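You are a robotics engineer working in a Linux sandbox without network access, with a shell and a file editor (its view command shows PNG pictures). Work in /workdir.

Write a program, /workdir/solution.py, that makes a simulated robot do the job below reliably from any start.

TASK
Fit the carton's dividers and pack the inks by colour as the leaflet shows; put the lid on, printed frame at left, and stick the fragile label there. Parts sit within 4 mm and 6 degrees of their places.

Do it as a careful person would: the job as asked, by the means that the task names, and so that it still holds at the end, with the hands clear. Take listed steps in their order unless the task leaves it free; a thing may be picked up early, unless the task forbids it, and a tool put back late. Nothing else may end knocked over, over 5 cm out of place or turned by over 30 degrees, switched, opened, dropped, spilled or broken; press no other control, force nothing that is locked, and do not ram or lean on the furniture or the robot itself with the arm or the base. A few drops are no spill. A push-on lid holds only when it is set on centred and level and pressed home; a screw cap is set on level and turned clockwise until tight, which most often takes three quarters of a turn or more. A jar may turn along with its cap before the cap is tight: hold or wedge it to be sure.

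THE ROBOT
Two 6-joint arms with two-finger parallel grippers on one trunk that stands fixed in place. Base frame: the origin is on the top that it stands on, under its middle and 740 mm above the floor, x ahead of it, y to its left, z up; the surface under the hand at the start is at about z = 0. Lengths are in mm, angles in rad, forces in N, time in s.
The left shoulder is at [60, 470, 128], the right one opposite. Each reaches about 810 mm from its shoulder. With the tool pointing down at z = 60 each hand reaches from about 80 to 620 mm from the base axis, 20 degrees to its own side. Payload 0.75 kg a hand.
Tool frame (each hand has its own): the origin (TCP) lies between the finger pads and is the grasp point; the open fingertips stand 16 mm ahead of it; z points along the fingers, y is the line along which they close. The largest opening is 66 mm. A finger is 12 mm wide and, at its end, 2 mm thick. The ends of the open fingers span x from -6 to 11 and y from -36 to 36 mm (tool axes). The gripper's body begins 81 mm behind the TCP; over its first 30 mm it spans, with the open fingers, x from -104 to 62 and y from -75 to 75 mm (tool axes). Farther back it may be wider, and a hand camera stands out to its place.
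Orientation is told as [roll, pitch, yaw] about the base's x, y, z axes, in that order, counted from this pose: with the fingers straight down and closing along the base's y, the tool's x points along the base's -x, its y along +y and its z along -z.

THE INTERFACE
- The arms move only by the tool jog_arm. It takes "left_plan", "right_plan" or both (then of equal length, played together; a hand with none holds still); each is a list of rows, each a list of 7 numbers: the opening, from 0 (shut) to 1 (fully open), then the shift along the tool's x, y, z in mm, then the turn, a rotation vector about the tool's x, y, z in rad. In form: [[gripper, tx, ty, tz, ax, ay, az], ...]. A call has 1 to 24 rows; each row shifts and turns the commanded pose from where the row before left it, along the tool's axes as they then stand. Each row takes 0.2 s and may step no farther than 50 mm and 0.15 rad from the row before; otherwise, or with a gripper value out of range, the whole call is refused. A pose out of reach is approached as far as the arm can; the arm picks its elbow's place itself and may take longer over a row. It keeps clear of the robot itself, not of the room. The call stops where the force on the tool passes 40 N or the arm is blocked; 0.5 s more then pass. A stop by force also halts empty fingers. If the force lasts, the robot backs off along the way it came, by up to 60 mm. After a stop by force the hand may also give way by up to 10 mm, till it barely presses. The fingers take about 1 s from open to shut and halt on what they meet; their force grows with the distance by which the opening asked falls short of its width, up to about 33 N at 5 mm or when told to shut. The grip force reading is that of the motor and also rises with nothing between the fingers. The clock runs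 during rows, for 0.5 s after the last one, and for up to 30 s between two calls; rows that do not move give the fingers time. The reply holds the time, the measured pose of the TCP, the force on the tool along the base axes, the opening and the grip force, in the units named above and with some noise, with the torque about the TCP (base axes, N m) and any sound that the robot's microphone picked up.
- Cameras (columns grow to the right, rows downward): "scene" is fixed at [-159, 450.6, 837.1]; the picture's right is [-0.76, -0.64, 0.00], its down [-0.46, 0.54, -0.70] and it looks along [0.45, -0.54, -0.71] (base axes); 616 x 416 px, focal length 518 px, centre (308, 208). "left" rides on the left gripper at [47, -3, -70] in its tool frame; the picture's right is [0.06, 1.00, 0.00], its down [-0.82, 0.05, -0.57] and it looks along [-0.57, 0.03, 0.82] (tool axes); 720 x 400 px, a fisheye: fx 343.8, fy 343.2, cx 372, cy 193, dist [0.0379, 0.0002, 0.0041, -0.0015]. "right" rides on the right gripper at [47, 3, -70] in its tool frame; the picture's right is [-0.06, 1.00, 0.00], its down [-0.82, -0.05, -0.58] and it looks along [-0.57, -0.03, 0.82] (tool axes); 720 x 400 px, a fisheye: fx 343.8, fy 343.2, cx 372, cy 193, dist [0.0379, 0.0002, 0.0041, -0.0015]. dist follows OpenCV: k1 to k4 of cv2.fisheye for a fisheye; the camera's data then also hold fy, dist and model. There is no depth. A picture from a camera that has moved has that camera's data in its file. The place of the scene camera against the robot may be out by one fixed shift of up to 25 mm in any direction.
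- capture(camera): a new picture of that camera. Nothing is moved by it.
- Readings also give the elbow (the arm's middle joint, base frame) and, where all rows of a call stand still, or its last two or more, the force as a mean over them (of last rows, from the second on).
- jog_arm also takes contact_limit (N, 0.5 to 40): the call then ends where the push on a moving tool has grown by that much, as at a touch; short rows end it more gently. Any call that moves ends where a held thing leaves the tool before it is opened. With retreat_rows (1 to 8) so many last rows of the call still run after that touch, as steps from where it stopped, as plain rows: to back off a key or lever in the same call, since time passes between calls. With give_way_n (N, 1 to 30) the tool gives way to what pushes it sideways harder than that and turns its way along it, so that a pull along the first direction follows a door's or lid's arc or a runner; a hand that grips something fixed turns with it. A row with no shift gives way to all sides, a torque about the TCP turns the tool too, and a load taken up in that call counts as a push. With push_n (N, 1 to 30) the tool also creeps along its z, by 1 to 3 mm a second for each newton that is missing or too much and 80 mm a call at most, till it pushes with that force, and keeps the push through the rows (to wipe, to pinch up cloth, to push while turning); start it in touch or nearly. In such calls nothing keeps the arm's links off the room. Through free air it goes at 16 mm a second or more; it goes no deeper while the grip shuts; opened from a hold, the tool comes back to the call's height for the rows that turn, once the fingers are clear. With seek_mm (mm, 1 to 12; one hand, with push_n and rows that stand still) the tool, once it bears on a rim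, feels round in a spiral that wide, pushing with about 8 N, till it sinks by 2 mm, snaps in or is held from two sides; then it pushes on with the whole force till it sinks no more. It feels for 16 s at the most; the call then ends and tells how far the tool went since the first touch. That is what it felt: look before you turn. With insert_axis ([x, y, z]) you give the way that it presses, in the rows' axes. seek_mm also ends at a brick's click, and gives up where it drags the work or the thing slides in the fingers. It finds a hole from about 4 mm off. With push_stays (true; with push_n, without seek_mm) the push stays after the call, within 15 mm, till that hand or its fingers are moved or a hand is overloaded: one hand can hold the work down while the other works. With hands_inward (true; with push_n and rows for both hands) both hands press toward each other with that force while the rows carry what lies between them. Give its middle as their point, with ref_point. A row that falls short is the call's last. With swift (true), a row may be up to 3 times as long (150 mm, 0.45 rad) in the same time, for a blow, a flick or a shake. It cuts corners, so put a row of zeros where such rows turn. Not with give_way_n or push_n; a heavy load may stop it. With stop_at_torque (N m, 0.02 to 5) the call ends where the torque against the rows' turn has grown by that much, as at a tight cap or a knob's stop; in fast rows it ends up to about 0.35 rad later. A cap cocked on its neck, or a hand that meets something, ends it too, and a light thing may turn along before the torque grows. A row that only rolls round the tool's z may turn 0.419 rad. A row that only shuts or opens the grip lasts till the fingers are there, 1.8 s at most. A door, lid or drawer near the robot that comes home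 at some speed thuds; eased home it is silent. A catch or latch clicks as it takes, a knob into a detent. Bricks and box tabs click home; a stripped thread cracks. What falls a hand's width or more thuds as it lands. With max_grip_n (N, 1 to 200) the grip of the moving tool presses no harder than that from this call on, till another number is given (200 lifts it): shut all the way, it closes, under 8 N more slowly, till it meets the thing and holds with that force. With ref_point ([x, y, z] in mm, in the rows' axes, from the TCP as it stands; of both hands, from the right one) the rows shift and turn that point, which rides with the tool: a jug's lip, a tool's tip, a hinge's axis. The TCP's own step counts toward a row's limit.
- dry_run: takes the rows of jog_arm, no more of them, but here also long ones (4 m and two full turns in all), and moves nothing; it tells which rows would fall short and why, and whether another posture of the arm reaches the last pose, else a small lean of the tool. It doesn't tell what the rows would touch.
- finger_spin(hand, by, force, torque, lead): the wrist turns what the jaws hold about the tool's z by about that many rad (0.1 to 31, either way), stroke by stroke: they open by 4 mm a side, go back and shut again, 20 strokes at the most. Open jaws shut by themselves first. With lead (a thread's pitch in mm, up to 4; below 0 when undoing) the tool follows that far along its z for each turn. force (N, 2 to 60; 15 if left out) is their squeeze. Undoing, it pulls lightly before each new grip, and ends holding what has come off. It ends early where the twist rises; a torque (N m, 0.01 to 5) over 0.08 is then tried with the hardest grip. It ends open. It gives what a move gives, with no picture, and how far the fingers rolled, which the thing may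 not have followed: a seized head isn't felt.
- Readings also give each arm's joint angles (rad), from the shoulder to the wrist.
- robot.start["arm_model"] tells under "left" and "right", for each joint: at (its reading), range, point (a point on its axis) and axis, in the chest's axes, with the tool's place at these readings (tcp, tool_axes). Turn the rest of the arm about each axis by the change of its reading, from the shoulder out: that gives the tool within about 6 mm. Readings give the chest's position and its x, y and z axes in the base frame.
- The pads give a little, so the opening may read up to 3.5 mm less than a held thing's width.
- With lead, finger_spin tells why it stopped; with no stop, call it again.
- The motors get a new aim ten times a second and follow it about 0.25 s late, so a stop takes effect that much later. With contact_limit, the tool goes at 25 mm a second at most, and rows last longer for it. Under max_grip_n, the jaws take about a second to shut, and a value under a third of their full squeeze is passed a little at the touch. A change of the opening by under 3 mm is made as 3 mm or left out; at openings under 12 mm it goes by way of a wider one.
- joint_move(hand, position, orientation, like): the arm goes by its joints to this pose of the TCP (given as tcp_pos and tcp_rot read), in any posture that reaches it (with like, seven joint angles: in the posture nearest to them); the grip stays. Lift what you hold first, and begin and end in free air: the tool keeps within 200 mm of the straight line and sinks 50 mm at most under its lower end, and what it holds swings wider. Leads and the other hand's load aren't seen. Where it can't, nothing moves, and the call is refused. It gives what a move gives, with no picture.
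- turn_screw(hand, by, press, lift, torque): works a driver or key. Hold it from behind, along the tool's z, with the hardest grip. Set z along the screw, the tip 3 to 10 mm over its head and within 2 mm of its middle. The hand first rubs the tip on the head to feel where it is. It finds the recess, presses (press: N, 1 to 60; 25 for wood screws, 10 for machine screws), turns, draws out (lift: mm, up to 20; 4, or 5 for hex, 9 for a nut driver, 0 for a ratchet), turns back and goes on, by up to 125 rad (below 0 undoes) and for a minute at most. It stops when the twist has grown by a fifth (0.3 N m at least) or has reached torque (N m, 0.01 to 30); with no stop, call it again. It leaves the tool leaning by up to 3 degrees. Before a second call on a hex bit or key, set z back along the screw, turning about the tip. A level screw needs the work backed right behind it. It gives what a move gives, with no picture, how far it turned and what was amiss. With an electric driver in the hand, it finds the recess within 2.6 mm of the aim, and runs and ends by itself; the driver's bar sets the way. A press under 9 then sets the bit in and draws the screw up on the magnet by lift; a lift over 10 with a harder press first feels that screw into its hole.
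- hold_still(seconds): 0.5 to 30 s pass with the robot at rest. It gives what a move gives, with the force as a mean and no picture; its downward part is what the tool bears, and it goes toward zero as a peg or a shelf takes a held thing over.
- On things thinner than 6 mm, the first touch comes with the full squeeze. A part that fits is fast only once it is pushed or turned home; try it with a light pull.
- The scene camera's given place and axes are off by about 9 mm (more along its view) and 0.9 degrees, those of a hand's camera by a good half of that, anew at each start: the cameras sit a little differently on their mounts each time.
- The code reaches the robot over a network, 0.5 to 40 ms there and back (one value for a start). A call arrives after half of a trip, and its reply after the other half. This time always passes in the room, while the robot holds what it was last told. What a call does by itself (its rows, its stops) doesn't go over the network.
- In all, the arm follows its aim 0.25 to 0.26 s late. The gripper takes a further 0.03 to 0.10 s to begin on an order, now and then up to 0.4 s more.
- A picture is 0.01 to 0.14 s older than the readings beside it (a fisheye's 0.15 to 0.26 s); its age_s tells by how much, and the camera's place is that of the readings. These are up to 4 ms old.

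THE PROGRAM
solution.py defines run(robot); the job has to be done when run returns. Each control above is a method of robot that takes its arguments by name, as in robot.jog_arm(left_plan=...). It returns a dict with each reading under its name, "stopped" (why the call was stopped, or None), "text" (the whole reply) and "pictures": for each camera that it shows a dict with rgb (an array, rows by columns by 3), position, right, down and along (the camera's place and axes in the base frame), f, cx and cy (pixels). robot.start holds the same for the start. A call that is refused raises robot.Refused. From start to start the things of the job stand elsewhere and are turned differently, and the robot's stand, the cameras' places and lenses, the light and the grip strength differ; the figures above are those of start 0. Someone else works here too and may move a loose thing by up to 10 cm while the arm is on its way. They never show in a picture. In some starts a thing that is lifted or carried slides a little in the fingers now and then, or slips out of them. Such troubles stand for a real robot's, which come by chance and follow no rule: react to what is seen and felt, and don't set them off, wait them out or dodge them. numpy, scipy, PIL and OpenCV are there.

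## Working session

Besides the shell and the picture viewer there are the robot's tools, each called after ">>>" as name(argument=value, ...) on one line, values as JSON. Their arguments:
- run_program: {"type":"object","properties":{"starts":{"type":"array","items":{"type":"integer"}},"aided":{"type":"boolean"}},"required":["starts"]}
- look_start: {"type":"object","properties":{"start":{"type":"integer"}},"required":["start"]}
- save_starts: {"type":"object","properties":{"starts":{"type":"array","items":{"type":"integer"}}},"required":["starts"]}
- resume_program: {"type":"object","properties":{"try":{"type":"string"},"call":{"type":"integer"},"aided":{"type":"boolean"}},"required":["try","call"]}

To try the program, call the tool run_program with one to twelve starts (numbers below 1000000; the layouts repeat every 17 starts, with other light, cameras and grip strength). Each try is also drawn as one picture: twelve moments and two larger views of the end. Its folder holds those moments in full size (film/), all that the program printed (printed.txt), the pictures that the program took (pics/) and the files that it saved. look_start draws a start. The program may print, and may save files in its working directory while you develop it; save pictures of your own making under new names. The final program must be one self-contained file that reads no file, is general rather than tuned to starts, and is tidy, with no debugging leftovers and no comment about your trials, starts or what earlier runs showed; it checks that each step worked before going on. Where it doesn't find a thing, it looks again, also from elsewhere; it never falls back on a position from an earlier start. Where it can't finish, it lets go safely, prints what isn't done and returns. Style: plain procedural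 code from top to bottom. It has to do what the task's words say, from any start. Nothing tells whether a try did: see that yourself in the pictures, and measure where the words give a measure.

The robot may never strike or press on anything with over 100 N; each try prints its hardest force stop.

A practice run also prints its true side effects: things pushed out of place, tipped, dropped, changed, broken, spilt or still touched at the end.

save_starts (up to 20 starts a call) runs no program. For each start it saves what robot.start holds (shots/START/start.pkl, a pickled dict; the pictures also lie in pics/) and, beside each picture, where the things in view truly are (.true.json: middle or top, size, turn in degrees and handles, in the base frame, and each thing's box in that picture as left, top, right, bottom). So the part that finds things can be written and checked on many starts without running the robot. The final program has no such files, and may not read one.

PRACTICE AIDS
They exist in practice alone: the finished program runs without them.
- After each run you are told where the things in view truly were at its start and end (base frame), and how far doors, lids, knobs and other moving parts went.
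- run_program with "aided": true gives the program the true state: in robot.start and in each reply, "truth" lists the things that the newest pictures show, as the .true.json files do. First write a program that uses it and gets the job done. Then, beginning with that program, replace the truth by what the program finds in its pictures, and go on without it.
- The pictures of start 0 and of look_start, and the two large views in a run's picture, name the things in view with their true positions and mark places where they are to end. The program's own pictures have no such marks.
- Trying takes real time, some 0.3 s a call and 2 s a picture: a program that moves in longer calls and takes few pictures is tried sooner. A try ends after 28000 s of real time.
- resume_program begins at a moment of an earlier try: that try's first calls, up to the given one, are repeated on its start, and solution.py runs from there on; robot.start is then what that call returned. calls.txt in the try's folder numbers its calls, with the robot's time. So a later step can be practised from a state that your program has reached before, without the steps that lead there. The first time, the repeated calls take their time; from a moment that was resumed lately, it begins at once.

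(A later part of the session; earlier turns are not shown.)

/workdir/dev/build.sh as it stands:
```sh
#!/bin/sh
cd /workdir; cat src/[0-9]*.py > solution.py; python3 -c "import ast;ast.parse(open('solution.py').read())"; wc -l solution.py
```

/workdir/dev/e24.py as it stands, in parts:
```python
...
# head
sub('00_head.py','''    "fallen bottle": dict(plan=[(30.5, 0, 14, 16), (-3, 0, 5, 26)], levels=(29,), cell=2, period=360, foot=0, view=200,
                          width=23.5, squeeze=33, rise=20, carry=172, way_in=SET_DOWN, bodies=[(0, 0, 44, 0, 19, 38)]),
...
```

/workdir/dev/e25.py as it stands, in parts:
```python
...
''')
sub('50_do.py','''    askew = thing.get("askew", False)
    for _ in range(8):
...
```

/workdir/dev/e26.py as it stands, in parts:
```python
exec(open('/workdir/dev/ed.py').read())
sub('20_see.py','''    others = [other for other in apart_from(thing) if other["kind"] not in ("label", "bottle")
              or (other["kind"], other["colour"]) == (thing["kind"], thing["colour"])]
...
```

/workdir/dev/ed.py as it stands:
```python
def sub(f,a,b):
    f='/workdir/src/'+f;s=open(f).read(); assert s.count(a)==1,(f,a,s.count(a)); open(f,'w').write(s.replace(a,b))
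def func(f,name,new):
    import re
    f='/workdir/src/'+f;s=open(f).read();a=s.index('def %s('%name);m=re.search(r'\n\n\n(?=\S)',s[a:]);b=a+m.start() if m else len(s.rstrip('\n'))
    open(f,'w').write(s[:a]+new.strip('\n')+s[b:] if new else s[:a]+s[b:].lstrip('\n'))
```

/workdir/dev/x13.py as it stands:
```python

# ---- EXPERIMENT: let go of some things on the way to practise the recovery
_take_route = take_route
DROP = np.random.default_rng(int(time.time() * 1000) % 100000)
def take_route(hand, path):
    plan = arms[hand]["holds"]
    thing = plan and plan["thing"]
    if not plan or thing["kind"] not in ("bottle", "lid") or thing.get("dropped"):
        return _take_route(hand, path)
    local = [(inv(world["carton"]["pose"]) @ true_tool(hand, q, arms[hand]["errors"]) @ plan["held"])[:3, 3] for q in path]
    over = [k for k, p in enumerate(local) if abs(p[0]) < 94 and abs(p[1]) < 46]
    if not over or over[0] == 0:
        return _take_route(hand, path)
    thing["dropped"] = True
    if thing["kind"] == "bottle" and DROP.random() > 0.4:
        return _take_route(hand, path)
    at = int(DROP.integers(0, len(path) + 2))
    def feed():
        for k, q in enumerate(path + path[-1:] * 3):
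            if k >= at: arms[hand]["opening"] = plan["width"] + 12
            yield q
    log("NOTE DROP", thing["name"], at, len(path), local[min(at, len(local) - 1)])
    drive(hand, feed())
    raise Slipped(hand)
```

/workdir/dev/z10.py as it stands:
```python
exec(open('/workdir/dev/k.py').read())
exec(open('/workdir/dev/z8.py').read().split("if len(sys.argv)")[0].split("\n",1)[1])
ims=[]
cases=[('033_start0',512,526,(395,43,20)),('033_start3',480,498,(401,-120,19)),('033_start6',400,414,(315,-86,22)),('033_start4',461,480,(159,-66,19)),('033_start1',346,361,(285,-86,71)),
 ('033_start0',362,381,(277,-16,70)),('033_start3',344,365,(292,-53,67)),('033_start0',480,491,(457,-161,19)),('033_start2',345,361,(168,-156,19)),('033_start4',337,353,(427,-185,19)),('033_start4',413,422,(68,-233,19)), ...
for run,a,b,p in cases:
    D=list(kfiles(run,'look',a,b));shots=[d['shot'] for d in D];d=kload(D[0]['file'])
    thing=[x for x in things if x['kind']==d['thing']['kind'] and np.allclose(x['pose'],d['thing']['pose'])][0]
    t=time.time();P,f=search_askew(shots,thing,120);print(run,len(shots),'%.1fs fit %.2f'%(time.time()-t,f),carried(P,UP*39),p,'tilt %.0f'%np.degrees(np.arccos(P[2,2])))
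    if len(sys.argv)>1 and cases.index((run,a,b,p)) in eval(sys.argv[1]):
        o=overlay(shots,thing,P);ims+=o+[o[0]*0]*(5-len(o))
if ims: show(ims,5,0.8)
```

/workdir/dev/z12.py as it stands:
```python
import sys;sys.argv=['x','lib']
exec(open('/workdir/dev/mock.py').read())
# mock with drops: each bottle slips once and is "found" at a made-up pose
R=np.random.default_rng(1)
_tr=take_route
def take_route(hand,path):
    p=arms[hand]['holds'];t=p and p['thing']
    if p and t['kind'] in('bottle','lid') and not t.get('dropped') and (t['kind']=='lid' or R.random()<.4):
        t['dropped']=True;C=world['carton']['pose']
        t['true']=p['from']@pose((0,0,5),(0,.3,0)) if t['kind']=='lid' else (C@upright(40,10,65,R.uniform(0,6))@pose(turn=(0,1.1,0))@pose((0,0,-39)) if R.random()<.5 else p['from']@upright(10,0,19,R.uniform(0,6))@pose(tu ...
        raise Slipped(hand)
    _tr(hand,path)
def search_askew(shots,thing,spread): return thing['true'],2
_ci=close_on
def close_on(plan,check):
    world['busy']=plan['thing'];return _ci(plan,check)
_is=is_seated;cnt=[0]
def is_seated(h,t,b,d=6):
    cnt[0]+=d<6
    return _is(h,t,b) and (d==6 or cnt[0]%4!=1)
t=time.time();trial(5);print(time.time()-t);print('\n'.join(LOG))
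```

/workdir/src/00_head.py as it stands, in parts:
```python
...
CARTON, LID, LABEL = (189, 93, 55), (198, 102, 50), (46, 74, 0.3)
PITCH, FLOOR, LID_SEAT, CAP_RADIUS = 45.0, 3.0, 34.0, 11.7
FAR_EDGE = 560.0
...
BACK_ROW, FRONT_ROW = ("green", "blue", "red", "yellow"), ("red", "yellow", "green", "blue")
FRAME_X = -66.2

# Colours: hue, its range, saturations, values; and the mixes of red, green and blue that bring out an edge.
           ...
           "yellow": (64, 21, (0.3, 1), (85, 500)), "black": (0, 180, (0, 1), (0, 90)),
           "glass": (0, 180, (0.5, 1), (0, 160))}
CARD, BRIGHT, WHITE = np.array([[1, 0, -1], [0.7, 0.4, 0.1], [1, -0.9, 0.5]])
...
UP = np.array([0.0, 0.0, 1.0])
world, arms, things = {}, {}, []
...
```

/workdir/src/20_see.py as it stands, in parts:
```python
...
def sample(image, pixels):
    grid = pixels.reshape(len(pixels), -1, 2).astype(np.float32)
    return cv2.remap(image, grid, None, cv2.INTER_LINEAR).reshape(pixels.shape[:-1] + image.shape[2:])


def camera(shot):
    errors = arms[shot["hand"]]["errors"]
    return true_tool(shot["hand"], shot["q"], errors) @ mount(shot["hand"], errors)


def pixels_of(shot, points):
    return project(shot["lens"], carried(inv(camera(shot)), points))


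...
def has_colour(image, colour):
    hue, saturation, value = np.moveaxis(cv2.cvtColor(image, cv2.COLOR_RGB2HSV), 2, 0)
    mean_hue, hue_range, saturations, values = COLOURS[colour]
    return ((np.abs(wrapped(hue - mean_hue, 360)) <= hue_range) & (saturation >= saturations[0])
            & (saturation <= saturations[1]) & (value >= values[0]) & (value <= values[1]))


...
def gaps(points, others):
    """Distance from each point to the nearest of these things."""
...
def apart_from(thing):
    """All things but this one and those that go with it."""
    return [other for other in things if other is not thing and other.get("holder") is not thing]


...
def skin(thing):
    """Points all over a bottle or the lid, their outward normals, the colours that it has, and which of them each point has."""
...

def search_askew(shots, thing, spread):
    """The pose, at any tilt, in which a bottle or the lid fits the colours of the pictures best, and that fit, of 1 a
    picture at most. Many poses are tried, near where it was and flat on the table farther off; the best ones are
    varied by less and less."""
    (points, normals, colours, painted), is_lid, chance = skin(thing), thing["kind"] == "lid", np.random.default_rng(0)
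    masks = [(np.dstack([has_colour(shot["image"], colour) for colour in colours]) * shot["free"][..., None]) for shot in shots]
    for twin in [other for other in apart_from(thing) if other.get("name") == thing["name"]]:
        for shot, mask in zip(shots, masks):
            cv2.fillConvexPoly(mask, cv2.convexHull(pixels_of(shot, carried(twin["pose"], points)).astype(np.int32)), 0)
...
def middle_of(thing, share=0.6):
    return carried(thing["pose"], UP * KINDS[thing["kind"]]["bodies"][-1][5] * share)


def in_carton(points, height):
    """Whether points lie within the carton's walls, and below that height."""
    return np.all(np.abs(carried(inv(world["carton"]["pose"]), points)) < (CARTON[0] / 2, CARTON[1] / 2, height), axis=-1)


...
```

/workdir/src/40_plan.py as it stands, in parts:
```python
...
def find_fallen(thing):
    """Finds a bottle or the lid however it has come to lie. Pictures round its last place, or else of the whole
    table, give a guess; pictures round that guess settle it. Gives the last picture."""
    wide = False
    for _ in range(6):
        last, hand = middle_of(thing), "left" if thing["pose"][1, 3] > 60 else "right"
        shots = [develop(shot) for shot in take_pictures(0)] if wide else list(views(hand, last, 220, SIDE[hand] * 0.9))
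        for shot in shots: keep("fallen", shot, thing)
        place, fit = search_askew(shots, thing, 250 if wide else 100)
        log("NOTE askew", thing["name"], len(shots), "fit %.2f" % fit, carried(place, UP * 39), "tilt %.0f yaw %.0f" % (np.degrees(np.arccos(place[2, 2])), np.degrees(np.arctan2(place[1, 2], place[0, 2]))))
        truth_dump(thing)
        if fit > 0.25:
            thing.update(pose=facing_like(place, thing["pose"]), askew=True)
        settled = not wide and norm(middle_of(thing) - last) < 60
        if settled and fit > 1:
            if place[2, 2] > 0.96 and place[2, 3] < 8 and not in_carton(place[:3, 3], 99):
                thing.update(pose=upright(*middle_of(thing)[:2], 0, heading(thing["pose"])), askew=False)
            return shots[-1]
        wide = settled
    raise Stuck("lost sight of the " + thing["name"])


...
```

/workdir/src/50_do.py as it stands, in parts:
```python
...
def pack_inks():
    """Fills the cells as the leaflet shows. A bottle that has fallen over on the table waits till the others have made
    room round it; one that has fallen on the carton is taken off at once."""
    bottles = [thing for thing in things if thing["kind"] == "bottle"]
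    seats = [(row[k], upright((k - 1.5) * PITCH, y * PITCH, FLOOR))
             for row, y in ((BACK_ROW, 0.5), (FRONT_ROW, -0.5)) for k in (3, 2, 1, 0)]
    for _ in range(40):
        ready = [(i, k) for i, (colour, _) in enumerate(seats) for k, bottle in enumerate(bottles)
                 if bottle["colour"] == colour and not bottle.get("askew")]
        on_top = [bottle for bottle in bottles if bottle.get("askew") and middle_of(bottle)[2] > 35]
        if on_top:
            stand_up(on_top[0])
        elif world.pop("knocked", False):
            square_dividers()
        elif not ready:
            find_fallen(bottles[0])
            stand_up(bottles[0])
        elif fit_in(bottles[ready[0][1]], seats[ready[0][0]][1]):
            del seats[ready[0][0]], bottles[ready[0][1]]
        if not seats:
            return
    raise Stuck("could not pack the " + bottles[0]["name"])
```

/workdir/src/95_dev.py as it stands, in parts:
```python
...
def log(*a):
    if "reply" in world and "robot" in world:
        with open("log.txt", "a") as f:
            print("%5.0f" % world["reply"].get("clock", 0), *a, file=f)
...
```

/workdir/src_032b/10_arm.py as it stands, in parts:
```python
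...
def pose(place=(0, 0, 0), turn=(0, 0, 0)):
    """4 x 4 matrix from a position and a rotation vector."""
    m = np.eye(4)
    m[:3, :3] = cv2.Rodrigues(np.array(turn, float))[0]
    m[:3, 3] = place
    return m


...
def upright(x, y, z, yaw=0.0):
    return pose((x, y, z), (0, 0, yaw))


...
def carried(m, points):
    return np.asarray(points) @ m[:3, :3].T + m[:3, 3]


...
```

```bash
cd /workdir && sed -i 's/"glass": (0, 180, (0.5, 1), (0, 160))/"glass": (0, 180, (0.4, 1), (0, 500))/' src/00_head.py && cat > dev/e27.py <<'E'
exec(open('/workdir/dev/ed.py').read())
func('20_see.py','search_askew','''
def colour_fits(shots, masks, thing, middles, turns):
    """How well a thing in each of these poses fits the colours of the pictures, by 1 a picture at most.
    A bottle that has dropped into a cell stands upright there, and shows little but its cap."""
    points, normals, _, painted = skin(thing)
    turns, sunk, total = turns.as_matrix(), in_carton(middles, 54), 0
    spots = np.einsum("kij,nj->kni", turns, points - UP * MIDDLE) + middles[:, None]
    for shot, mask in zip(shots, masks):
        toward = np.einsum("kij,ki->kj", turns, camera(shot)[:3, 3] - middles)
        facing = np.clip(toward @ normals.T / norm(toward, axis=1)[:, None], 0, 0.5)
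        shares = np.einsum("kn,knc,nc->kc", facing, sample(mask, pixels_of(shot, spots)), painted) / (facing @ painted + 0.3)
        total += np.where(sunk, 0.4 * shares[:, 1] * (turns[:, 2, 2] > 0.995), shares.prod(1))
    lowest, solid = spots[..., 2].min(1), [other for other in apart_from(thing) if other["kind"] not in ("label", "bottle")]
    return total * ((gaps(middles, solid) > 8) & (lowest > -3) & (lowest < 80))


def search_askew(shots, thing, spread):
    """The pose, at any tilt, in which a bottle or the lid fits the pictures best, and that fit. Many poses are tried:
    near where it was, flat on the table farther off, and in the cells. The best ones are varied by less and less."""
    (points, _, colours, _), is_lid, chance = skin(thing), thing["kind"] == "lid", np.random.default_rng(0)
    masks = [np.dstack([has_colour(shot["image"], colour) for colour in colours]) * shot["free"][..., None] for shot in shots]
    for twin in [other for other in apart_from(thing) if other.get("name") == thing["name"]]:
        for shot, mask in zip(shots, masks):
            cv2.fillConvexPoly(mask, cv2.convexHull(pixels_of(shot, carried(twin["pose"], points)).astype(np.int32)), 0)
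    last = middle_of(thing)[:2]
    flat = Rotation.from_rotvec(chance.uniform(0, 2 * np.pi, (24000, 1)) * UP) * Rotation.from_rotvec((0, 0 if is_lid else np.pi / 2, 0))
    turns = Rotation.concatenate([Rotation.random(12000, chance), flat, Rotation.identity(len(CELLS))])
    middles = np.r_[np.c_[chance.normal(last, 50, (12000, 2)), chance.uniform(10, 120, 12000)],
                    np.c_[chance.normal(last, spread, (24000, 2)), np.full(24000, MIDDLE if is_lid else 20)],
                    carried(world["carton"]["pose"], [(x, y, FLOOR + MIDDLE) for x, y, _ in CELLS])]
    for scale in 0.72 ** np.arange(10):
        blurred = [cv2.GaussianBlur(mask, (0, 0), 1.5 + 4 * scale) for mask in masks]
        fits = np.concatenate([colour_fits(shots, blurred, thing, middles[k:k + 3000], turns[k:k + 3000])
                               for k in range(0, len(middles), 3000)])
        best = np.argsort(-fits)[:int(10 + 150 * scale)]
        found = pose(middles[best[0]], turns[best[0]].as_rotvec()) @ pose(-UP * MIDDLE), fits[best[0]]
        parents, sway = np.resize(best, 3000), scale * (np.arange(3000) >= len(best))[:, None]
        middles = middles[parents] + sway * chance.normal(0, 9, (3000, 3))
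        turns = Rotation.from_rotvec(sway * chance.normal(0, 0.15 if is_lid else 0.35, (3000, 3))) * turns[parents]
    return found
''')
sub('00_head.py','''PITCH, FLOOR, LID_SEAT, CAP_RADIUS = 45.0, 3.0, 34.0, 11.7''','''PITCH, FLOOR, LID_SEAT, CAP_RADIUS, MIDDLE = 45.0, 3.0, 34.0, 11.7, 46.0''')
sub('00_head.py','''FRAME_X = -66.2
''','''CELLS = [((k - 1.5) * PITCH, y * PITCH, row[k]) for row, y in ((BACK_ROW, 0.5), (FRONT_ROW, -0.5)) for k in (3, 2, 1, 0)]
FRAME_X = -66.2
''')
sub('50_do.py','''    seats = [(row[k], upright((k - 1.5) * PITCH, y * PITCH, FLOOR))
             for row, y in ((BACK_ROW, 0.5), (FRONT_ROW, -0.5)) for k in (3, 2, 1, 0)]
''','''    seats = [(colour, upright(x, y, FLOOR)) for x, y, colour in CELLS]
''')
E
python3 dev/e27.py; sed -i "s/^cases=\[/cases=[('033_start2',382,409,(308,-102,46)),/" dev/z10.py; python3 dev/z10.py
```

```text
033_start2 4 4.1s fit 1.24 [ 308.84 -110.     47.59] (308, -102, 46) tilt 6
033_start0 5 4.0s fit 1.35 [396.83  38.07  17.36] (395, 43, 20) tilt 103
033_start3 5 4.3s fit 0.70 [ 400.01 -120.36   17.14] (401, -120, 19) tilt 104
033_start6 5 4.4s fit 2.06 [309.07 -86.71  20.89] (315, -86, 22) tilt 97
033_start4 5 4.8s fit 0.24 [158.81 -71.2   16.05] (159, -66, 19) tilt 101
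033_start1 4 4.3s fit 2.06 [280.28 -88.1   70.55] (285, -86, 71) tilt 59
033_start0 5 4.9s fit 2.54 [276.43 -15.75  69.12] (277, -16, 70) tilt 68
033_start3 5 4.9s fit 2.87 [292.64 -51.17  65.88] (292, -53, 67) tilt 60
033_start0 4 4.0s fit 1.11 [ 462.15 -165.89   15.56] (457, -161, 19) tilt 100
033_start2 4 4.1s fit 0.63 [ 168.09 -159.9    15.59] (168, -156, 19) tilt 93
033_start4 4 4.3s fit 0.41 [ 428.51 -189.12   15.45] (427, -185, 19) tilt 95
033_start4 3 3.2s fit 0.35 [ 603.34 -101.52   32.6 ] (68, -233, 19) tilt 58
032_start45 5 4.9s fit 2.13 [279.37  23.93  71.77] (0, 0, 0) tilt 59
032_start41 5 1.9s fit 2.02 [279.24 -48.25  63.9 ] (0, 0, 0) tilt 64
```

```bash
cd /workdir && sed -i 's/if fit > 0.25:/if fit > 0.2:/' src/40_plan.py && python3 dev/z12.py | head -2 | cut -c1-200; sh dev/build.sh; cat dev/x13.py >> solution.py
```

```text
5 961s ['NOTE askew blue ink bottle 5 fit 2.00 [ 161.27 -128.75   19.  ] tilt 9', 'NOTE square', 'NOTE askew red ink bottle 5 fit 2.00 [ 465.31 -528.17   19.  ] tilt 90', 'NOTE askew blue ink bottle 5
38.50384306907654
1620 solution.py
```

>>> run_program(starts=[0,1,2,3,4,6,7,8], aided=true)

```text
start 0: the program ran to its end; ended at 1160 s after 620 calls; force stops 0; side effects: none; picture: runs/034_start0/film.png
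truly, at the start (base frame, mm): shallow carton middle [272.0, -87.0, 31.0], turned -169.0 degrees; long divider middle [372.0, 235.0, 29.0], turned -90.0 degrees; short divider middle [334.0, 235.0, 29.0], turned -90.0 degrees; short divider middle [296.0, 235.0, 29.0], turned -90.0 degrees; short divider middle [258.0, 235.0, 29.0], turned -90.0 degrees; red ink bottle middle [299.0, -437.0, 39.0], turned 81.0 degrees; yellow ink bottle middle [173.0, -299.0, 39.0], turned -73.0 degrees; green ink bottle middle [92.0, -43.0, 39.0], turned 1.0 degrees; blue ink bottle middle [489.0, -151.0, 39.0], turned -26.0 degrees; green ink bottle middle [281.0, -265.0, 39.0], turned 112.0 degrees; blue ink bottle middle [388.0, -255.0, 39.0], turned 129.0 degrees; red ink bottle middle [225.0, -364.0, 39.0], turned -95.0 degrees; yellow ink bottle middle [494.0, -350.0, 39.0], turned -168.0 degrees; carton lid middle [585.0, 292.0, 38.0], turned -162.0 degrees; fragile label middle [442.0, -12.0, 75.0], turned -86.0 degrees; corner post middle [515.0, 472.0, 50.0], turned -90.0 degrees
truly, at the end (base frame, mm): shallow carton middle [268.0, 51.0, 31.0], turned -89.0 degrees; long divider middle [267.0, 51.0, 30.0], turned -89.0 degrees; short divider middle [268.0, 6.0, 30.0], turned 1.0 degrees; short divider middle [267.0, 51.0, 30.0], turned 3.0 degrees; short divider middle [267.0, 95.0, 30.0], turned 1.0 degrees; red ink bottle middle [299.0, -437.0, 39.0], turned 81.0 degrees; yellow ink bottle middle [291.0, -18.0, 46.0], turned -102.0 degrees; green ink bottle middle [88.0, -45.0, 39.0], turned 0.0 degrees; blue ink bottle middle [326.0, -63.0, 22.0], turned -63.0 degrees; green ink bottle middle [228.0, -285.0, 19.0], turned 109.0 degrees; blue ink bottle middle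 [355.0, -212.0, 19.0], turned -141.0 degrees; red ink bottle middle [291.0, 32.0, 46.0], turned -68.0 degrees; yellow ink bottle middle [494.0, -350.0, 39.0], turned -168.0 degrees; carton lid middle [585.0, 292.0, 38.0], turned -162.0 degrees; fragile label middle [442.0, -12.0, 75.0], turned -86.0 degrees
Not done: inks, lid, label - lost sight of the green ink

start 1: the program ran to its end; ended at 846 s after 479 calls; force stops 0; side effects: none; picture: runs/034_start1/film.png
truly, at the start (base frame, mm): shallow carton middle [291.0, -7.0, 31.0], turned 85.0 degrees; long divider middle [372.0, 235.0, 29.0], turned -90.0 degrees; short divider middle [334.0, 235.0, 29.0], turned -90.0 degrees; short divider middle [296.0, 235.0, 29.0], turned -90.0 degrees; short divider middle [258.0, 235.0, 29.0], turned -90.0 degrees; red ink bottle middle [402.0, -421.0, 39.0], turned -113.0 degrees; yellow ink bottle middle [274.0, -386.0, 39.0], turned 161.0 degrees; green ink bottle middle [151.0, -188.0, 39.0], turned 105.0 degrees; blue ink bottle middle [214.0, -279.0, 39.0], turned 89.0 degrees; green ink bottle middle [152.0, -29.0, 39.0], turned 0.0 degrees; blue ink bottle middle [185.0, -106.0, 39.0], turned 136.0 degrees; red ink bottle middle [280.0, -236.0, 39.0], turned 72.0 degrees; yellow ink bottle middle [485.0, -241.0, 39.0], turned 177.0 degrees; carton lid middle [515.0, 334.0, 38.0], turned 109.0 degrees; fragile label middle [434.0, 69.0, 75.0], turned -110.0 degrees; label feeder middle [477.0, 54.0, 38.0], turned -110.0 degrees
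truly, at the end (base frame, mm): shallow carton middle [282.0, -17.0, 31.0], turned -91.0 degrees; long divider middle [282.0, -17.0, 30.0], turned -91.0 degrees; short divider middle [281.0, -63.0, 30.0], turned -1.0 degrees; short divider middle [282.0, -18.0, 30.0], turned 0.0 degrees; short divider middle [282.0, 28.0, 30.0], turned 0.0 degrees; red ink bottle middle [402.0, -421.0, 39.0], turned -113.0 degrees; yellow ink bottle middle [305.0, -86.0, 46.0], turned 171.0 degrees; green ink bottle middle [151.0, -188.0, 39.0], turned 105.0 degrees; blue ink bottle middle [214.0, -279.0, 39.0], turned 89.0 degrees; green ink bottle middle [152.0, -29.0, 39.0], turned 0.0 degrees; blue ink bottle middle [185.0, -106.0, 39.0], turned 136.0 degrees; red ink bottle middle [306.0, -153.0, 41.0], turned 78.0 degrees; yellow ink bottle middle [510.0, -286.0, 19.0], turned -148.0 degrees; carton lid middle [515.0, 334.0, 38.0], turned 109.0 degrees; fragile label middle [434.0, 69.0, 75.0], turned -110.0 degrees; desk clock middle [295.0, 472.0, 38.0], turned -180.0 degrees
Not done: inks, lid, label - could not move the red ink

start 2: the program ran to its end; ended at 912 s after 513 calls; force stops 0; side effects: none; picture: runs/034_start2/film.png
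truly, at the start (base frame, mm): shallow carton middle [307.0, -188.0, 31.0], turned -166.0 degrees; long divider middle [372.0, 135.0, 29.0], turned -90.0 degrees; short divider middle [334.0, 135.0, 29.0], turned -90.0 degrees; short divider middle [296.0, 135.0, 29.0], turned -90.0 degrees; short divider middle [258.0, 135.0, 29.0], turned -90.0 degrees; red ink bottle middle [287.0, -421.0, 39.0], turned -151.0 degrees; yellow ink bottle middle [245.0, -500.0, 39.0], turned -158.0 degrees; green ink bottle middle [358.0, -421.0, 39.0], turned -98.0 degrees; blue ink bottle middle [506.0, -436.0, 39.0], turned 61.0 degrees; green ink bottle middle [507.0, -238.0, 39.0], turned 24.0 degrees; blue ink bottle middle [324.0, -343.0, 39.0], turned 92.0 degrees; red ink bottle middle [129.0, -315.0, 39.0], turned -104.0 degrees; yellow ink bottle middle [148.0, -130.0, 39.0], turned 62.0 degrees; carton lid middle [586.0, 238.0, 38.0], turned -29.0 degrees; fragile label middle [448.0, -122.0, 75.0], turned -89.0 degrees; foam corner middle [415.0, 463.0, 15.0], turned -90.0 degrees
truly, at the end (base frame, mm): shallow carton middle [297.0, -41.0, 30.0], turned -89.0 degrees; long divider middle [297.0, -42.0, 30.0], turned -89.0 degrees; short divider middle [298.0, -87.0, 30.0], turned 1.0 degrees; short divider middle [297.0, -41.0, 30.0], turned 2.0 degrees; short divider middle [297.0, 4.0, 30.0], turned 1.0 degrees; red ink bottle middle [321.0, -62.0, 46.0], turned -118.0 degrees; yellow ink bottle middle [245.0, -500.0, 39.0], turned -158.0 degrees; green ink bottle middle [281.0, -61.0, 68.0], turned 32.0 degrees; blue ink bottle middle [273.0, -111.0, 46.0], turned 95.0 degrees; green ink bottle middle [320.0, 28.0, 46.0], turned 55.0 degrees; blue ink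 bottle middle [321.0, -17.0, 46.0], turned 122.0 degrees; red ink bottle middle [129.0, -315.0, 39.0], turned -104.0 degrees; yellow ink bottle middle [322.0, -107.0, 46.0], turned -97.0 degrees; carton lid middle [586.0, 238.0, 38.0], turned -29.0 degrees; fragile label middle [448.0, -122.0, 75.0], turned -89.0 degrees; desk clock middle [295.0, 372.0, 38.0], turned -180.0 degrees
Not done: inks, lid, label - could not move the green ink

start 3: the program ran to its end; ended at 821 s after 466 calls; force stops 0; side effects: none; picture: runs/034_start3/film.png
truly, at the start (base frame, mm): shallow carton middle [293.0, -61.0, 31.0], turned -90.0 degrees; long divider middle [372.0, 185.0, 29.0], turned -90.0 degrees; short divider middle [334.0, 185.0, 29.0], turned -90.0 degrees; short divider middle [296.0, 185.0, 29.0], turned -90.0 degrees; short divider middle [258.0, 185.0, 29.0], turned -90.0 degrees; red ink bottle middle [491.0, -440.0, 39.0], turned 173.0 degrees; yellow ink bottle middle [263.0, -238.0, 39.0], turned -87.0 degrees; green ink bottle middle [133.0, 11.0, 39.0], turned 43.0 degrees; blue ink bottle middle [497.0, -251.0, 39.0], turned -14.0 degrees; green ink bottle middle [431.0, 12.0, 39.0], turned 167.0 degrees; blue ink bottle middle [127.0, -90.0, 39.0], turned 119.0 degrees; red ink bottle middle [270.0, -521.0, 39.0], turned -148.0 degrees; yellow ink bottle middle [333.0, -339.0, 39.0], turned -23.0 degrees; carton lid middle [555.0, 230.0, 38.0], turned -98.0 degrees; fragile label middle [444.0, -133.0, 75.0], turned -82.0 degrees; label feeder middle [489.0, -127.0, 38.0], turned -82.0 degrees
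truly, at the end (base frame, mm): shallow carton middle [270.0, -8.0, 30.0], turned -90.0 degrees; long divider middle [270.0, -8.0, 30.0], turned -90.0 degrees; short divider middle [269.0, -53.0, 30.0], turned 0.0 degrees; short divider middle [270.0, -8.0, 30.0], turned 1.0 degrees; short divider middle [270.0, 37.0, 30.0], turned 1.0 degrees; red ink bottle middle [491.0, -440.0, 39.0], turned 173.0 degrees; yellow ink bottle middle [292.0, -76.0, 46.0], turned -117.0 degrees; green ink bottle middle [133.0, 11.0, 39.0], turned 43.0 degrees; blue ink bottle middle [293.0, 17.0, 46.0], turned -5.0 degrees; green ink bottle middle [336.0, 33.0, 42.0], turned 163.0 degrees; blue ink bottle middle [127.0, -90.0, 39.0], turned 119.0 degrees; red ink bottle middle [293.0, -30.0, 46.0], turned -77.0 degrees; yellow ink bottle middle [333.0, -339.0, 39.0], turned -23.0 degrees; carton lid middle [555.0, 230.0, 38.0], turned -98.0 degrees; fragile label middle [444.0, -133.0, 75.0], turned -82.0 degrees; desk clock middle [295.0, 422.0, 38.0], turned -180.0 degrees
Not done: inks, lid, label - lost sight of the green ink

start 4: the program ran to its end; ended at 678 s after 377 calls; force stops 0; side effects: none; picture: runs/034_start4/film.png
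truly, at the start (base frame, mm): shallow carton middle [284.0, 28.0, 31.0], turned -165.0 degrees; long divider middle [372.0, 285.0, 29.0], turned -90.0 degrees; short divider middle [334.0, 285.0, 29.0], turned -90.0 degrees; short divider middle [296.0, 285.0, 29.0], turned -90.0 degrees; short divider middle [258.0, 285.0, 29.0], turned -90.0 degrees; red ink bottle middle [388.0, -250.0, 39.0], turned -117.0 degrees; yellow ink bottle middle [287.0, -162.0, 39.0], turned 123.0 degrees; green ink bottle middle [119.0, -17.0, 39.0], turned -29.0 degrees; blue ink bottle middle [450.0, -134.0, 39.0], turned 81.0 degrees; green ink bottle middle [477.0, 132.0, 39.0], turned -70.0 degrees; blue ink bottle middle [171.0, -109.0, 39.0], turned -1.0 degrees; red ink bottle middle [207.0, -271.0, 39.0], turned -163.0 degrees; yellow ink bottle middle [300.0, -368.0, 39.0], turned -92.0 degrees; carton lid middle [467.0, 335.0, 38.0], turned -91.0 degrees; fragile label middle [430.0, 12.0, 75.0], turned -92.0 degrees; label feeder middle [476.0, 10.0, 38.0], turned -92.0 degrees
truly, at the end (base frame, mm): shallow carton middle [266.0, -18.0, 31.0], turned -90.0 degrees; long divider middle [266.0, -19.0, 30.0], turned -90.0 degrees; short divider middle [265.0, -63.0, 30.0], turned 0.0 degrees; short divider middle [266.0, -19.0, 30.0], turned 0.0 degrees; short divider middle [265.0, 26.0, 30.0], turned -1.0 degrees; red ink bottle middle [388.0, -250.0, 39.0], turned -117.0 degrees; yellow ink bottle middle [287.0, -162.0, 39.0], turned 123.0 degrees; green ink bottle middle [119.0, -17.0, 39.0], turned -29.0 degrees; blue ink bottle middle [450.0, -134.0, 39.0], turned 81.0 degrees; green ink bottle middle [477.0, 132.0, 39.0], turned -70.0 degrees; blue ink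 bottle middle [171.0, -109.0, 39.0], turned -1.0 degrees; red ink bottle middle [207.0, -271.0, 39.0], turned -163.0 degrees; yellow ink bottle middle [325.0, -278.0, 39.0], turned -89.0 degrees; carton lid middle [467.0, 335.0, 38.0], turned -91.0 degrees; fragile label middle [430.0, 12.0, 75.0], turned -92.0 degrees; desk clock middle [295.0, 522.0, 38.0], turned -180.0 degrees
Not done: inks, lid, label - lost sight of the yellow ink

start 6: the program ran to its end; ended at 1032 s after 554 calls; force stops 0; side effects: none; picture: runs/034_start6/film.png
truly, at the start (base frame, mm): shallow carton middle [303.0, 29.0, 31.0], turned -89.0 degrees; long divider middle [372.0, 285.0, 29.0], turned -90.0 degrees; short divider middle [334.0, 285.0, 29.0], turned -90.0 degrees; short divider middle [296.0, 285.0, 29.0], turned -90.0 degrees; short divider middle [258.0, 285.0, 29.0], turned -90.0 degrees; red ink bottle middle [99.0, -68.0, 39.0], turned 129.0 degrees; yellow ink bottle middle [335.0, -409.0, 39.0], turned -72.0 degrees; green ink bottle middle [126.0, -341.0, 39.0], turned 16.0 degrees; blue ink bottle middle [155.0, -150.0, 39.0], turned 163.0 degrees; green ink bottle middle [290.0, -185.0, 39.0], turned 127.0 degrees; blue ink bottle middle [477.0, -235.0, 39.0], turned 21.0 degrees; red ink bottle middle [179.0, -89.0, 39.0], turned 7.0 degrees; yellow ink bottle middle [372.0, -201.0, 39.0], turned 105.0 degrees; carton lid middle [467.0, 273.0, 38.0], turned -87.0 degrees; fragile label middle [430.0, -6.0, 75.0], turned -86.0 degrees; label feeder middle [476.0, -2.0, 38.0], turned -86.0 degrees
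truly, at the end (base frame, mm): shallow carton middle [271.0, 61.0, 30.0], turned -90.0 degrees; long divider middle [270.0, 60.0, 30.0], turned -91.0 degrees; short divider middle [270.0, 16.0, 30.0], turned -1.0 degrees; short divider middle [271.0, 61.0, 30.0], turned 0.0 degrees; short divider middle [270.0, 105.0, 30.0], turned 0.0 degrees; red ink bottle middle [99.0, -68.0, 39.0], turned 129.0 degrees; yellow ink bottle middle [246.0, 66.0, 71.0], turned 38.0 degrees; green ink bottle middle [295.0, 126.0, 46.0], turned -134.0 degrees; blue ink bottle middle [294.0, 81.0, 46.0], turned -146.0 degrees; green ink bottle middle [269.0, -143.0, 19.0], turned 167.0 degrees; blue ink bottle middle [366.0, 63.0, 22.0], turned 90.0 degrees; red ink bottle middle [295.0, 36.0, 46.0], turned 39.0 degrees; yellow ink bottle middle [291.0, -5.0, 46.0], turned -86.0 degrees; carton lid middle [467.0, 273.0, 38.0], turned -87.0 degrees; fragile label middle [430.0, -6.0, 75.0], turned -86.0 degrees; desk clock middle [295.0, 522.0, 38.0], turned -180.0 degrees
Not done: inks, lid, label - could not put the yellow ink down

start 7: the program ran to its end; ended at 1153 s after 675 calls; force stops 0; side effects: none; picture: runs/034_start7/film.png
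truly, at the start (base frame, mm): shallow carton middle [293.0, 54.0, 31.0], turned 96.0 degrees; long divider middle [322.0, 285.0, 29.0], turned -90.0 degrees; short divider middle [284.0, 285.0, 29.0], turned -90.0 degrees; short divider middle [246.0, 285.0, 29.0], turned -90.0 degrees; short divider middle [208.0, 285.0, 29.0], turned -90.0 degrees; red ink bottle middle [476.0, -159.0, 39.0], turned 92.0 degrees; yellow ink bottle middle [249.0, -156.0, 39.0], turned -64.0 degrees; green ink bottle middle [337.0, -148.0, 39.0], turned -175.0 degrees; blue ink bottle middle [369.0, -388.0, 39.0], turned 50.0 degrees; green ink bottle middle [140.0, 16.0, 39.0], turned 142.0 degrees; blue ink bottle middle [151.0, -151.0, 39.0], turned 87.0 degrees; red ink bottle middle [249.0, -343.0, 39.0], turned 15.0 degrees; yellow ink bottle middle [405.0, -276.0, 39.0], turned 150.0 degrees; carton lid middle [488.0, 373.0, 38.0], turned 27.0 degrees; fragile label middle [400.0, 10.0, 75.0], turned -90.0 degrees; label feeder middle [446.0, 10.0, 38.0], turned -90.0 degrees
truly, at the end (base frame, mm): shallow carton middle [260.0, -16.0, 30.0], turned -92.0 degrees; long divider middle [260.0, -16.0, 30.0], turned 88.0 degrees; short divider middle [258.0, -61.0, 30.0], turned 1.0 degrees; short divider middle [260.0, -17.0, 30.0], turned -2.0 degrees; short divider middle [262.0, 29.0, 30.0], turned 3.0 degrees; red ink bottle middle [239.0, 49.0, 46.0], turned 80.0 degrees; yellow ink bottle middle [279.0, -83.0, 46.0], turned -96.0 degrees; green ink bottle middle [287.0, 52.0, 46.0], turned -170.0 degrees; blue ink bottle middle [232.0, -84.0, 46.0], turned 58.0 degrees; green ink bottle middle [235.0, -40.0, 46.0], turned -173.0 degrees; blue ink bottle middle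 [284.0, 6.0, 46.0], turned 57.0 degrees; red ink bottle middle [280.0, -40.0, 46.0], turned 23.0 degrees; yellow ink bottle middle [240.0, 7.0, 46.0], turned 129.0 degrees; carton lid middle [483.0, 377.0, 38.0], turned 32.0 degrees; fragile label middle [400.0, 10.0, 75.0], turned -90.0 degrees; desk clock middle [245.0, 522.0, 38.0], turned -180.0 degrees
Not done: lid, label - could not move the lid

start 8: the program ran to its end; ended at 1100 s after 685 calls; force stops 0; side effects: none; picture: runs/034_start8/film.png
truly, at the start (base frame, mm): shallow carton middle [303.0, 21.0, 31.0], turned -93.0 degrees; long divider middle [372.0, 285.0, 29.0], turned -90.0 degrees; short divider middle [334.0, 285.0, 29.0], turned -90.0 degrees; short divider middle [296.0, 285.0, 29.0], turned -90.0 degrees; short divider middle [258.0, 285.0, 29.0], turned -90.0 degrees; red ink bottle middle [427.0, -387.0, 39.0], turned 113.0 degrees; yellow ink bottle middle [421.0, -217.0, 39.0], turned -74.0 degrees; green ink bottle middle [448.0, -101.0, 39.0], turned -96.0 degrees; blue ink bottle middle [262.0, -225.0, 39.0], turned -86.0 degrees; green ink bottle middle [181.0, -46.0, 39.0], turned -97.0 degrees; blue ink bottle middle [249.0, -153.0, 39.0], turned -123.0 degrees; red ink bottle middle [379.0, -149.0, 39.0], turned -81.0 degrees; yellow ink bottle middle [285.0, -294.0, 39.0], turned 75.0 degrees; carton lid middle [466.0, 303.0, 38.0], turned -98.0 degrees; fragile label middle [415.0, 12.0, 75.0], turned -92.0 degrees; label feeder middle [461.0, 10.0, 38.0], turned -92.0 degrees
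truly, at the end (base frame, mm): shallow carton middle [274.0, -23.0, 30.0], turned -91.0 degrees; carton lid middle [275.0, -25.0, 74.0], turned -91.0 degrees; fragile label middle [277.0, 43.0, 88.0], turned -90.0 degrees; desk clock middle [295.0, 522.0, 38.0], turned -180.0 degrees; foam corner middle [285.0, 613.0, 15.0], turned -90.0 degrees; drying capsule middle [415.0, 525.0, 12.0], turned -90.0 degrees; foam corner middle [415.0, 613.0, 15.0], turned -90.0 degrees; corner post middle [515.0, 522.0, 50.0], turned -90.0 degrees; foam corner middle [285.0, 705.0, 15.0], turned -90.0 degrees; corner post middle [515.0, 588.0, 50.0], turned -90.0 degrees; foam corner middle [415.0, 705.0, 15.0], turned -90.0 degrees; corner post middle [515.0, 654.0, 50.0], turned -90.0 degrees
```

```bash
cd /workdir && cat > dev/lg.sh <<'E'
#!/bin/sh
# compact log of the recovery lines: lg.sh RUN_startS
sed -n '/CHECK dividers/,$p' /workdir/runs/$1/log.txt | grep -v ' e0 \| T \|hover\|true-est\|refresh\|seated\|SLIPPED.*None\|in hand' | sed 's/  */ /g; s/array//g; s/NOTE //; s/\.[0-9]\([], ]\)/\1/g; s/\.\([], ]\)/\1/g; s/SLIPPED.*/SLIP/; s/ ink//; s/ mark / m/; s/\[ /[/g; s/ \]/]/g; s/[(),]//g; s/lower end.*height/h/' | awk '{ if ($2=="TRUE"||$2=="h"||$2=="SLIP") {$1=""; printf "%s", $0} else printf "\n%s", $0}' | cut -c1-${2:-170}; echo
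E
for s in 0 1 4; do echo "== $s"; sh dev/lg.sh 034_start$s; done
```

```text
== 0

 311 CHECK dividers
 334 take yellow right m23 lean 0 22 [-0 0 0] h -0.3
 378 take red right m21 lean 0 22 [-0 -0 -0] h -1.0
 424 take blue right m18 lean 0 22 [2 0 1]
 426 DROP blue 0 17 [307 114 28] SLIP
 452 askew blue 5 fit 0.47 [383 -250 34] tilt 45 yaw -66 TRUE []
 476 askew blue 5 fit 1.64 [388 -258 38] tilt 1 yaw 145 TRUE [[390 -257 38] 129 0]
 494 take blue right m18 lean 0 21 [-0 0 -0]
 502 STOP right stopped in row 5 right hand: the held thing left the tool; the commanded pose is now the measured one SLIP
 521 askew blue 5 fit 2.23 [354 -215 17] tilt 89 yaw 128 TRUE [[356 -215 18] -141 90]
 547 askew blue 5 fit 2.05 [355 -215 18] tilt 87 yaw 128 TRUE [[356 -215 18] -141 90] TRUE [[270 2 29] 0 1 [268 47 29] 2 1 [268 91 29] 0 0]
 580 take blue right m18 lean 0 21 [0 1 -0]
 582 DROP blue 9 15 [56 117 95] SLIP
 609 askew blue 5 fit 0.71 [328 -70 20] tilt 88 yaw -145 TRUE [[327 -66 21] -63 90 [356 -215 18] -141 90]
 638 askew blue 5 fit 1.90 [326 -67 21] tilt 86 yaw -152 TRUE [[327 -66 21] -63 90 [356 -215 18] -141 90] TRUE [[270 4 29] 0 1 [269 49 29] 2 1 [269 93 29] 0 0]
 674 take green right m16 lean 0 21 [0 0 0]
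 677 STOP right stopped in row 6 right hand: the held thing left the tool; the commanded pose is now the measured one SLIP
 702 askew green 5 fit 1.53 [227 -288 16] tilt 89 yaw -160 TRUE [[230 -287 18] 109 90]
 731 askew green 5 fit 1.78 [226 -288 19] tilt 86 yaw -161 TRUE [[230 -287 18] 109 90]
 742 doubt short divider TRUE [[269 3 29] 0 1 [268 48 29] 2 1 [268 92 29] 0 0]
 768 take green left m20 lean 0 22 [0 0 -0]
 770 STOP left stopped in row 4 left hand: the held thing left the tool; the commanded pose is now the measured one SLIP
 801 askew green 5 fit 0.66 [89 -46 38] tilt 1 yaw -139 TRUE [[89 -47 38] 0 0 [229 -287 18] 109 90]
 891 askew green 20 fit 1.45 [88 -47 39] tilt 3 yaw -19 TRUE [[89 -47 38] 0 0 [229 -287 18] 109 90]
 928 askew green 5 fit 0.65 [89 -46 38] tilt 1 yaw -96 TRUE [[89 -47 38] 0 0 [229 -287 18] 109 90]
 1016 askew green 20 fit 1.39 [88 -47 39] tilt 3 yaw 12 TRUE [[89 -47 38] 0 0 [229 -287 18] 109 90]
 1054 askew green 5 fit 0.55 [89 -46 39] tilt 2 yaw -121 TRUE [[89 -47 38] 0 0 [229 -287 18] 109 90]
 1143 askew green 20 fit 1.50 [88 -47 39] tilt 3 yaw -18 TRUE [[89 -47 38] 0 0 [229 -287 18] 109 90]
 1143 STUCK lost sight of the green

== 1

 342 CHECK dividers
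 361 take yellow right m23 lean 0 21 [0 -0 -0]
 362 DROP yellow 14 13 [67 22 95]
 365 STOP right stopped in row 7 right hand: the held thing left the tool; the commanded pose is now the measured one SLIP
 381 askew yellow 5 fit 1.90 [504 -289 15] tilt 95 yaw -56 TRUE [[504 -289 18] -148 90]
 404 askew yellow 5 fit 2.75 [503 -289 17] tilt 94 yaw -57 TRUE [[504 -289 18] -148 90] TRUE [[275 -66 29] 0 0 [276 -21 29] 1 1 [276 24 29] 1 0]
 447 take yellow right m23 lean 0 21 [0 -0 -0] h -0.2
 474 doubt yellow
 489 take red right m23 lean 0 21 [0 -0 -0]
 490 DROP red 7 12 [106 27 105] SLIP
 514 askew red 5 fit 0.36 [415 66 77] tilt 54 yaw -171 TRUE [[300 -155 40] 78 9]
 530 askew red 5 fit 1.18 [424 71 79] tilt 59 yaw 150 TRUE [[300 -155 40] 78 9]
 552 take red left m20 lean 0 0 [2 0 1]
 554 miss [2 0 1 -0 0 0]
 555 RETAKE red
 572 askew red 5 fit 1.50 [610 -113 32] tilt 53 yaw -170 TRUE [[300 -155 40] 78 9]
 587 askew red 5 fit 0.98 [598 -94 28] tilt 117 yaw -49 TRUE [[300 -155 40] 78 9]
 672 askew red 20 fit 1.48 [600 -115 39] tilt 60 yaw 179 TRUE [[300 -155 40] 78 9]
 700 askew red 5 fit 1.02 [591 -110 40] tilt 51 yaw -112 TRUE [[300 -155 40] 78 9]
 718 take red right m18 lean 0 0 [0 -0 -0]
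 720 miss [0 -0 -0 0 0 0]
 721 RETAKE red
 736 askew red 5 fit 1.01 [591 -109 39] tilt 50 yaw -115 TRUE [[300 -155 40] 78 9]
 752 take red right m16 lean 0 0 [1 1 -1]
 754 miss [1 1 -1 -0 0 0]
 755 RETAKE red
 770 askew red 5 fit 1.05 [598 -107 37] tilt 51 yaw -115 TRUE [[300 -155 40] 78 9]
 787 take red right m14 lean 0 0 [-0 -0 -0]
 789 miss [-0 -0 -0 -0 -0 0]
 790 RETAKE red
 802 askew red 5 fit 1.07 [599 -110 41] tilt 51 yaw -115 TRUE [[300 -155 40] 78 9]
 819 take red right m15 lean 0 0 [-1 1 0]
 821 miss [-1 1 0 0 -0 0]
 822 RETAKE red
 836 askew red 5 fit 1.09 [604 -108 40] tilt 50 yaw -116 TRUE [[300 -155 40] 78 9]
 836 STUCK could not move the red

== 4

 309 CHECK dividers
 328 take yellow right m23 lean 0 23 [-0 1 0]
 329 DROP yellow 8 16 [230 63 107] SLIP
 356 askew yellow 5 fit 0.13 [272 -100 33] tilt 6 yaw -128 TRUE []
 442 askew yellow 20 fit 0.36 [785 -240 29] tilt 62 yaw -159 TRUE []
 469 askew yellow 5 fit 0.86 [805 -247 30] tilt 130 yaw -173 TRUE []
 551 askew yellow 20 fit 0.34 [799 -222 29] tilt 62 yaw -111 TRUE []
 577 askew yellow 5 fit 0.81 [836 -239 25] tilt 72 yaw -176 TRUE []
 660 askew yellow 20 fit 0.34 [795 -203 29] tilt 62 yaw -109 TRUE []
 660 STUCK lost sight of the yellow
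```

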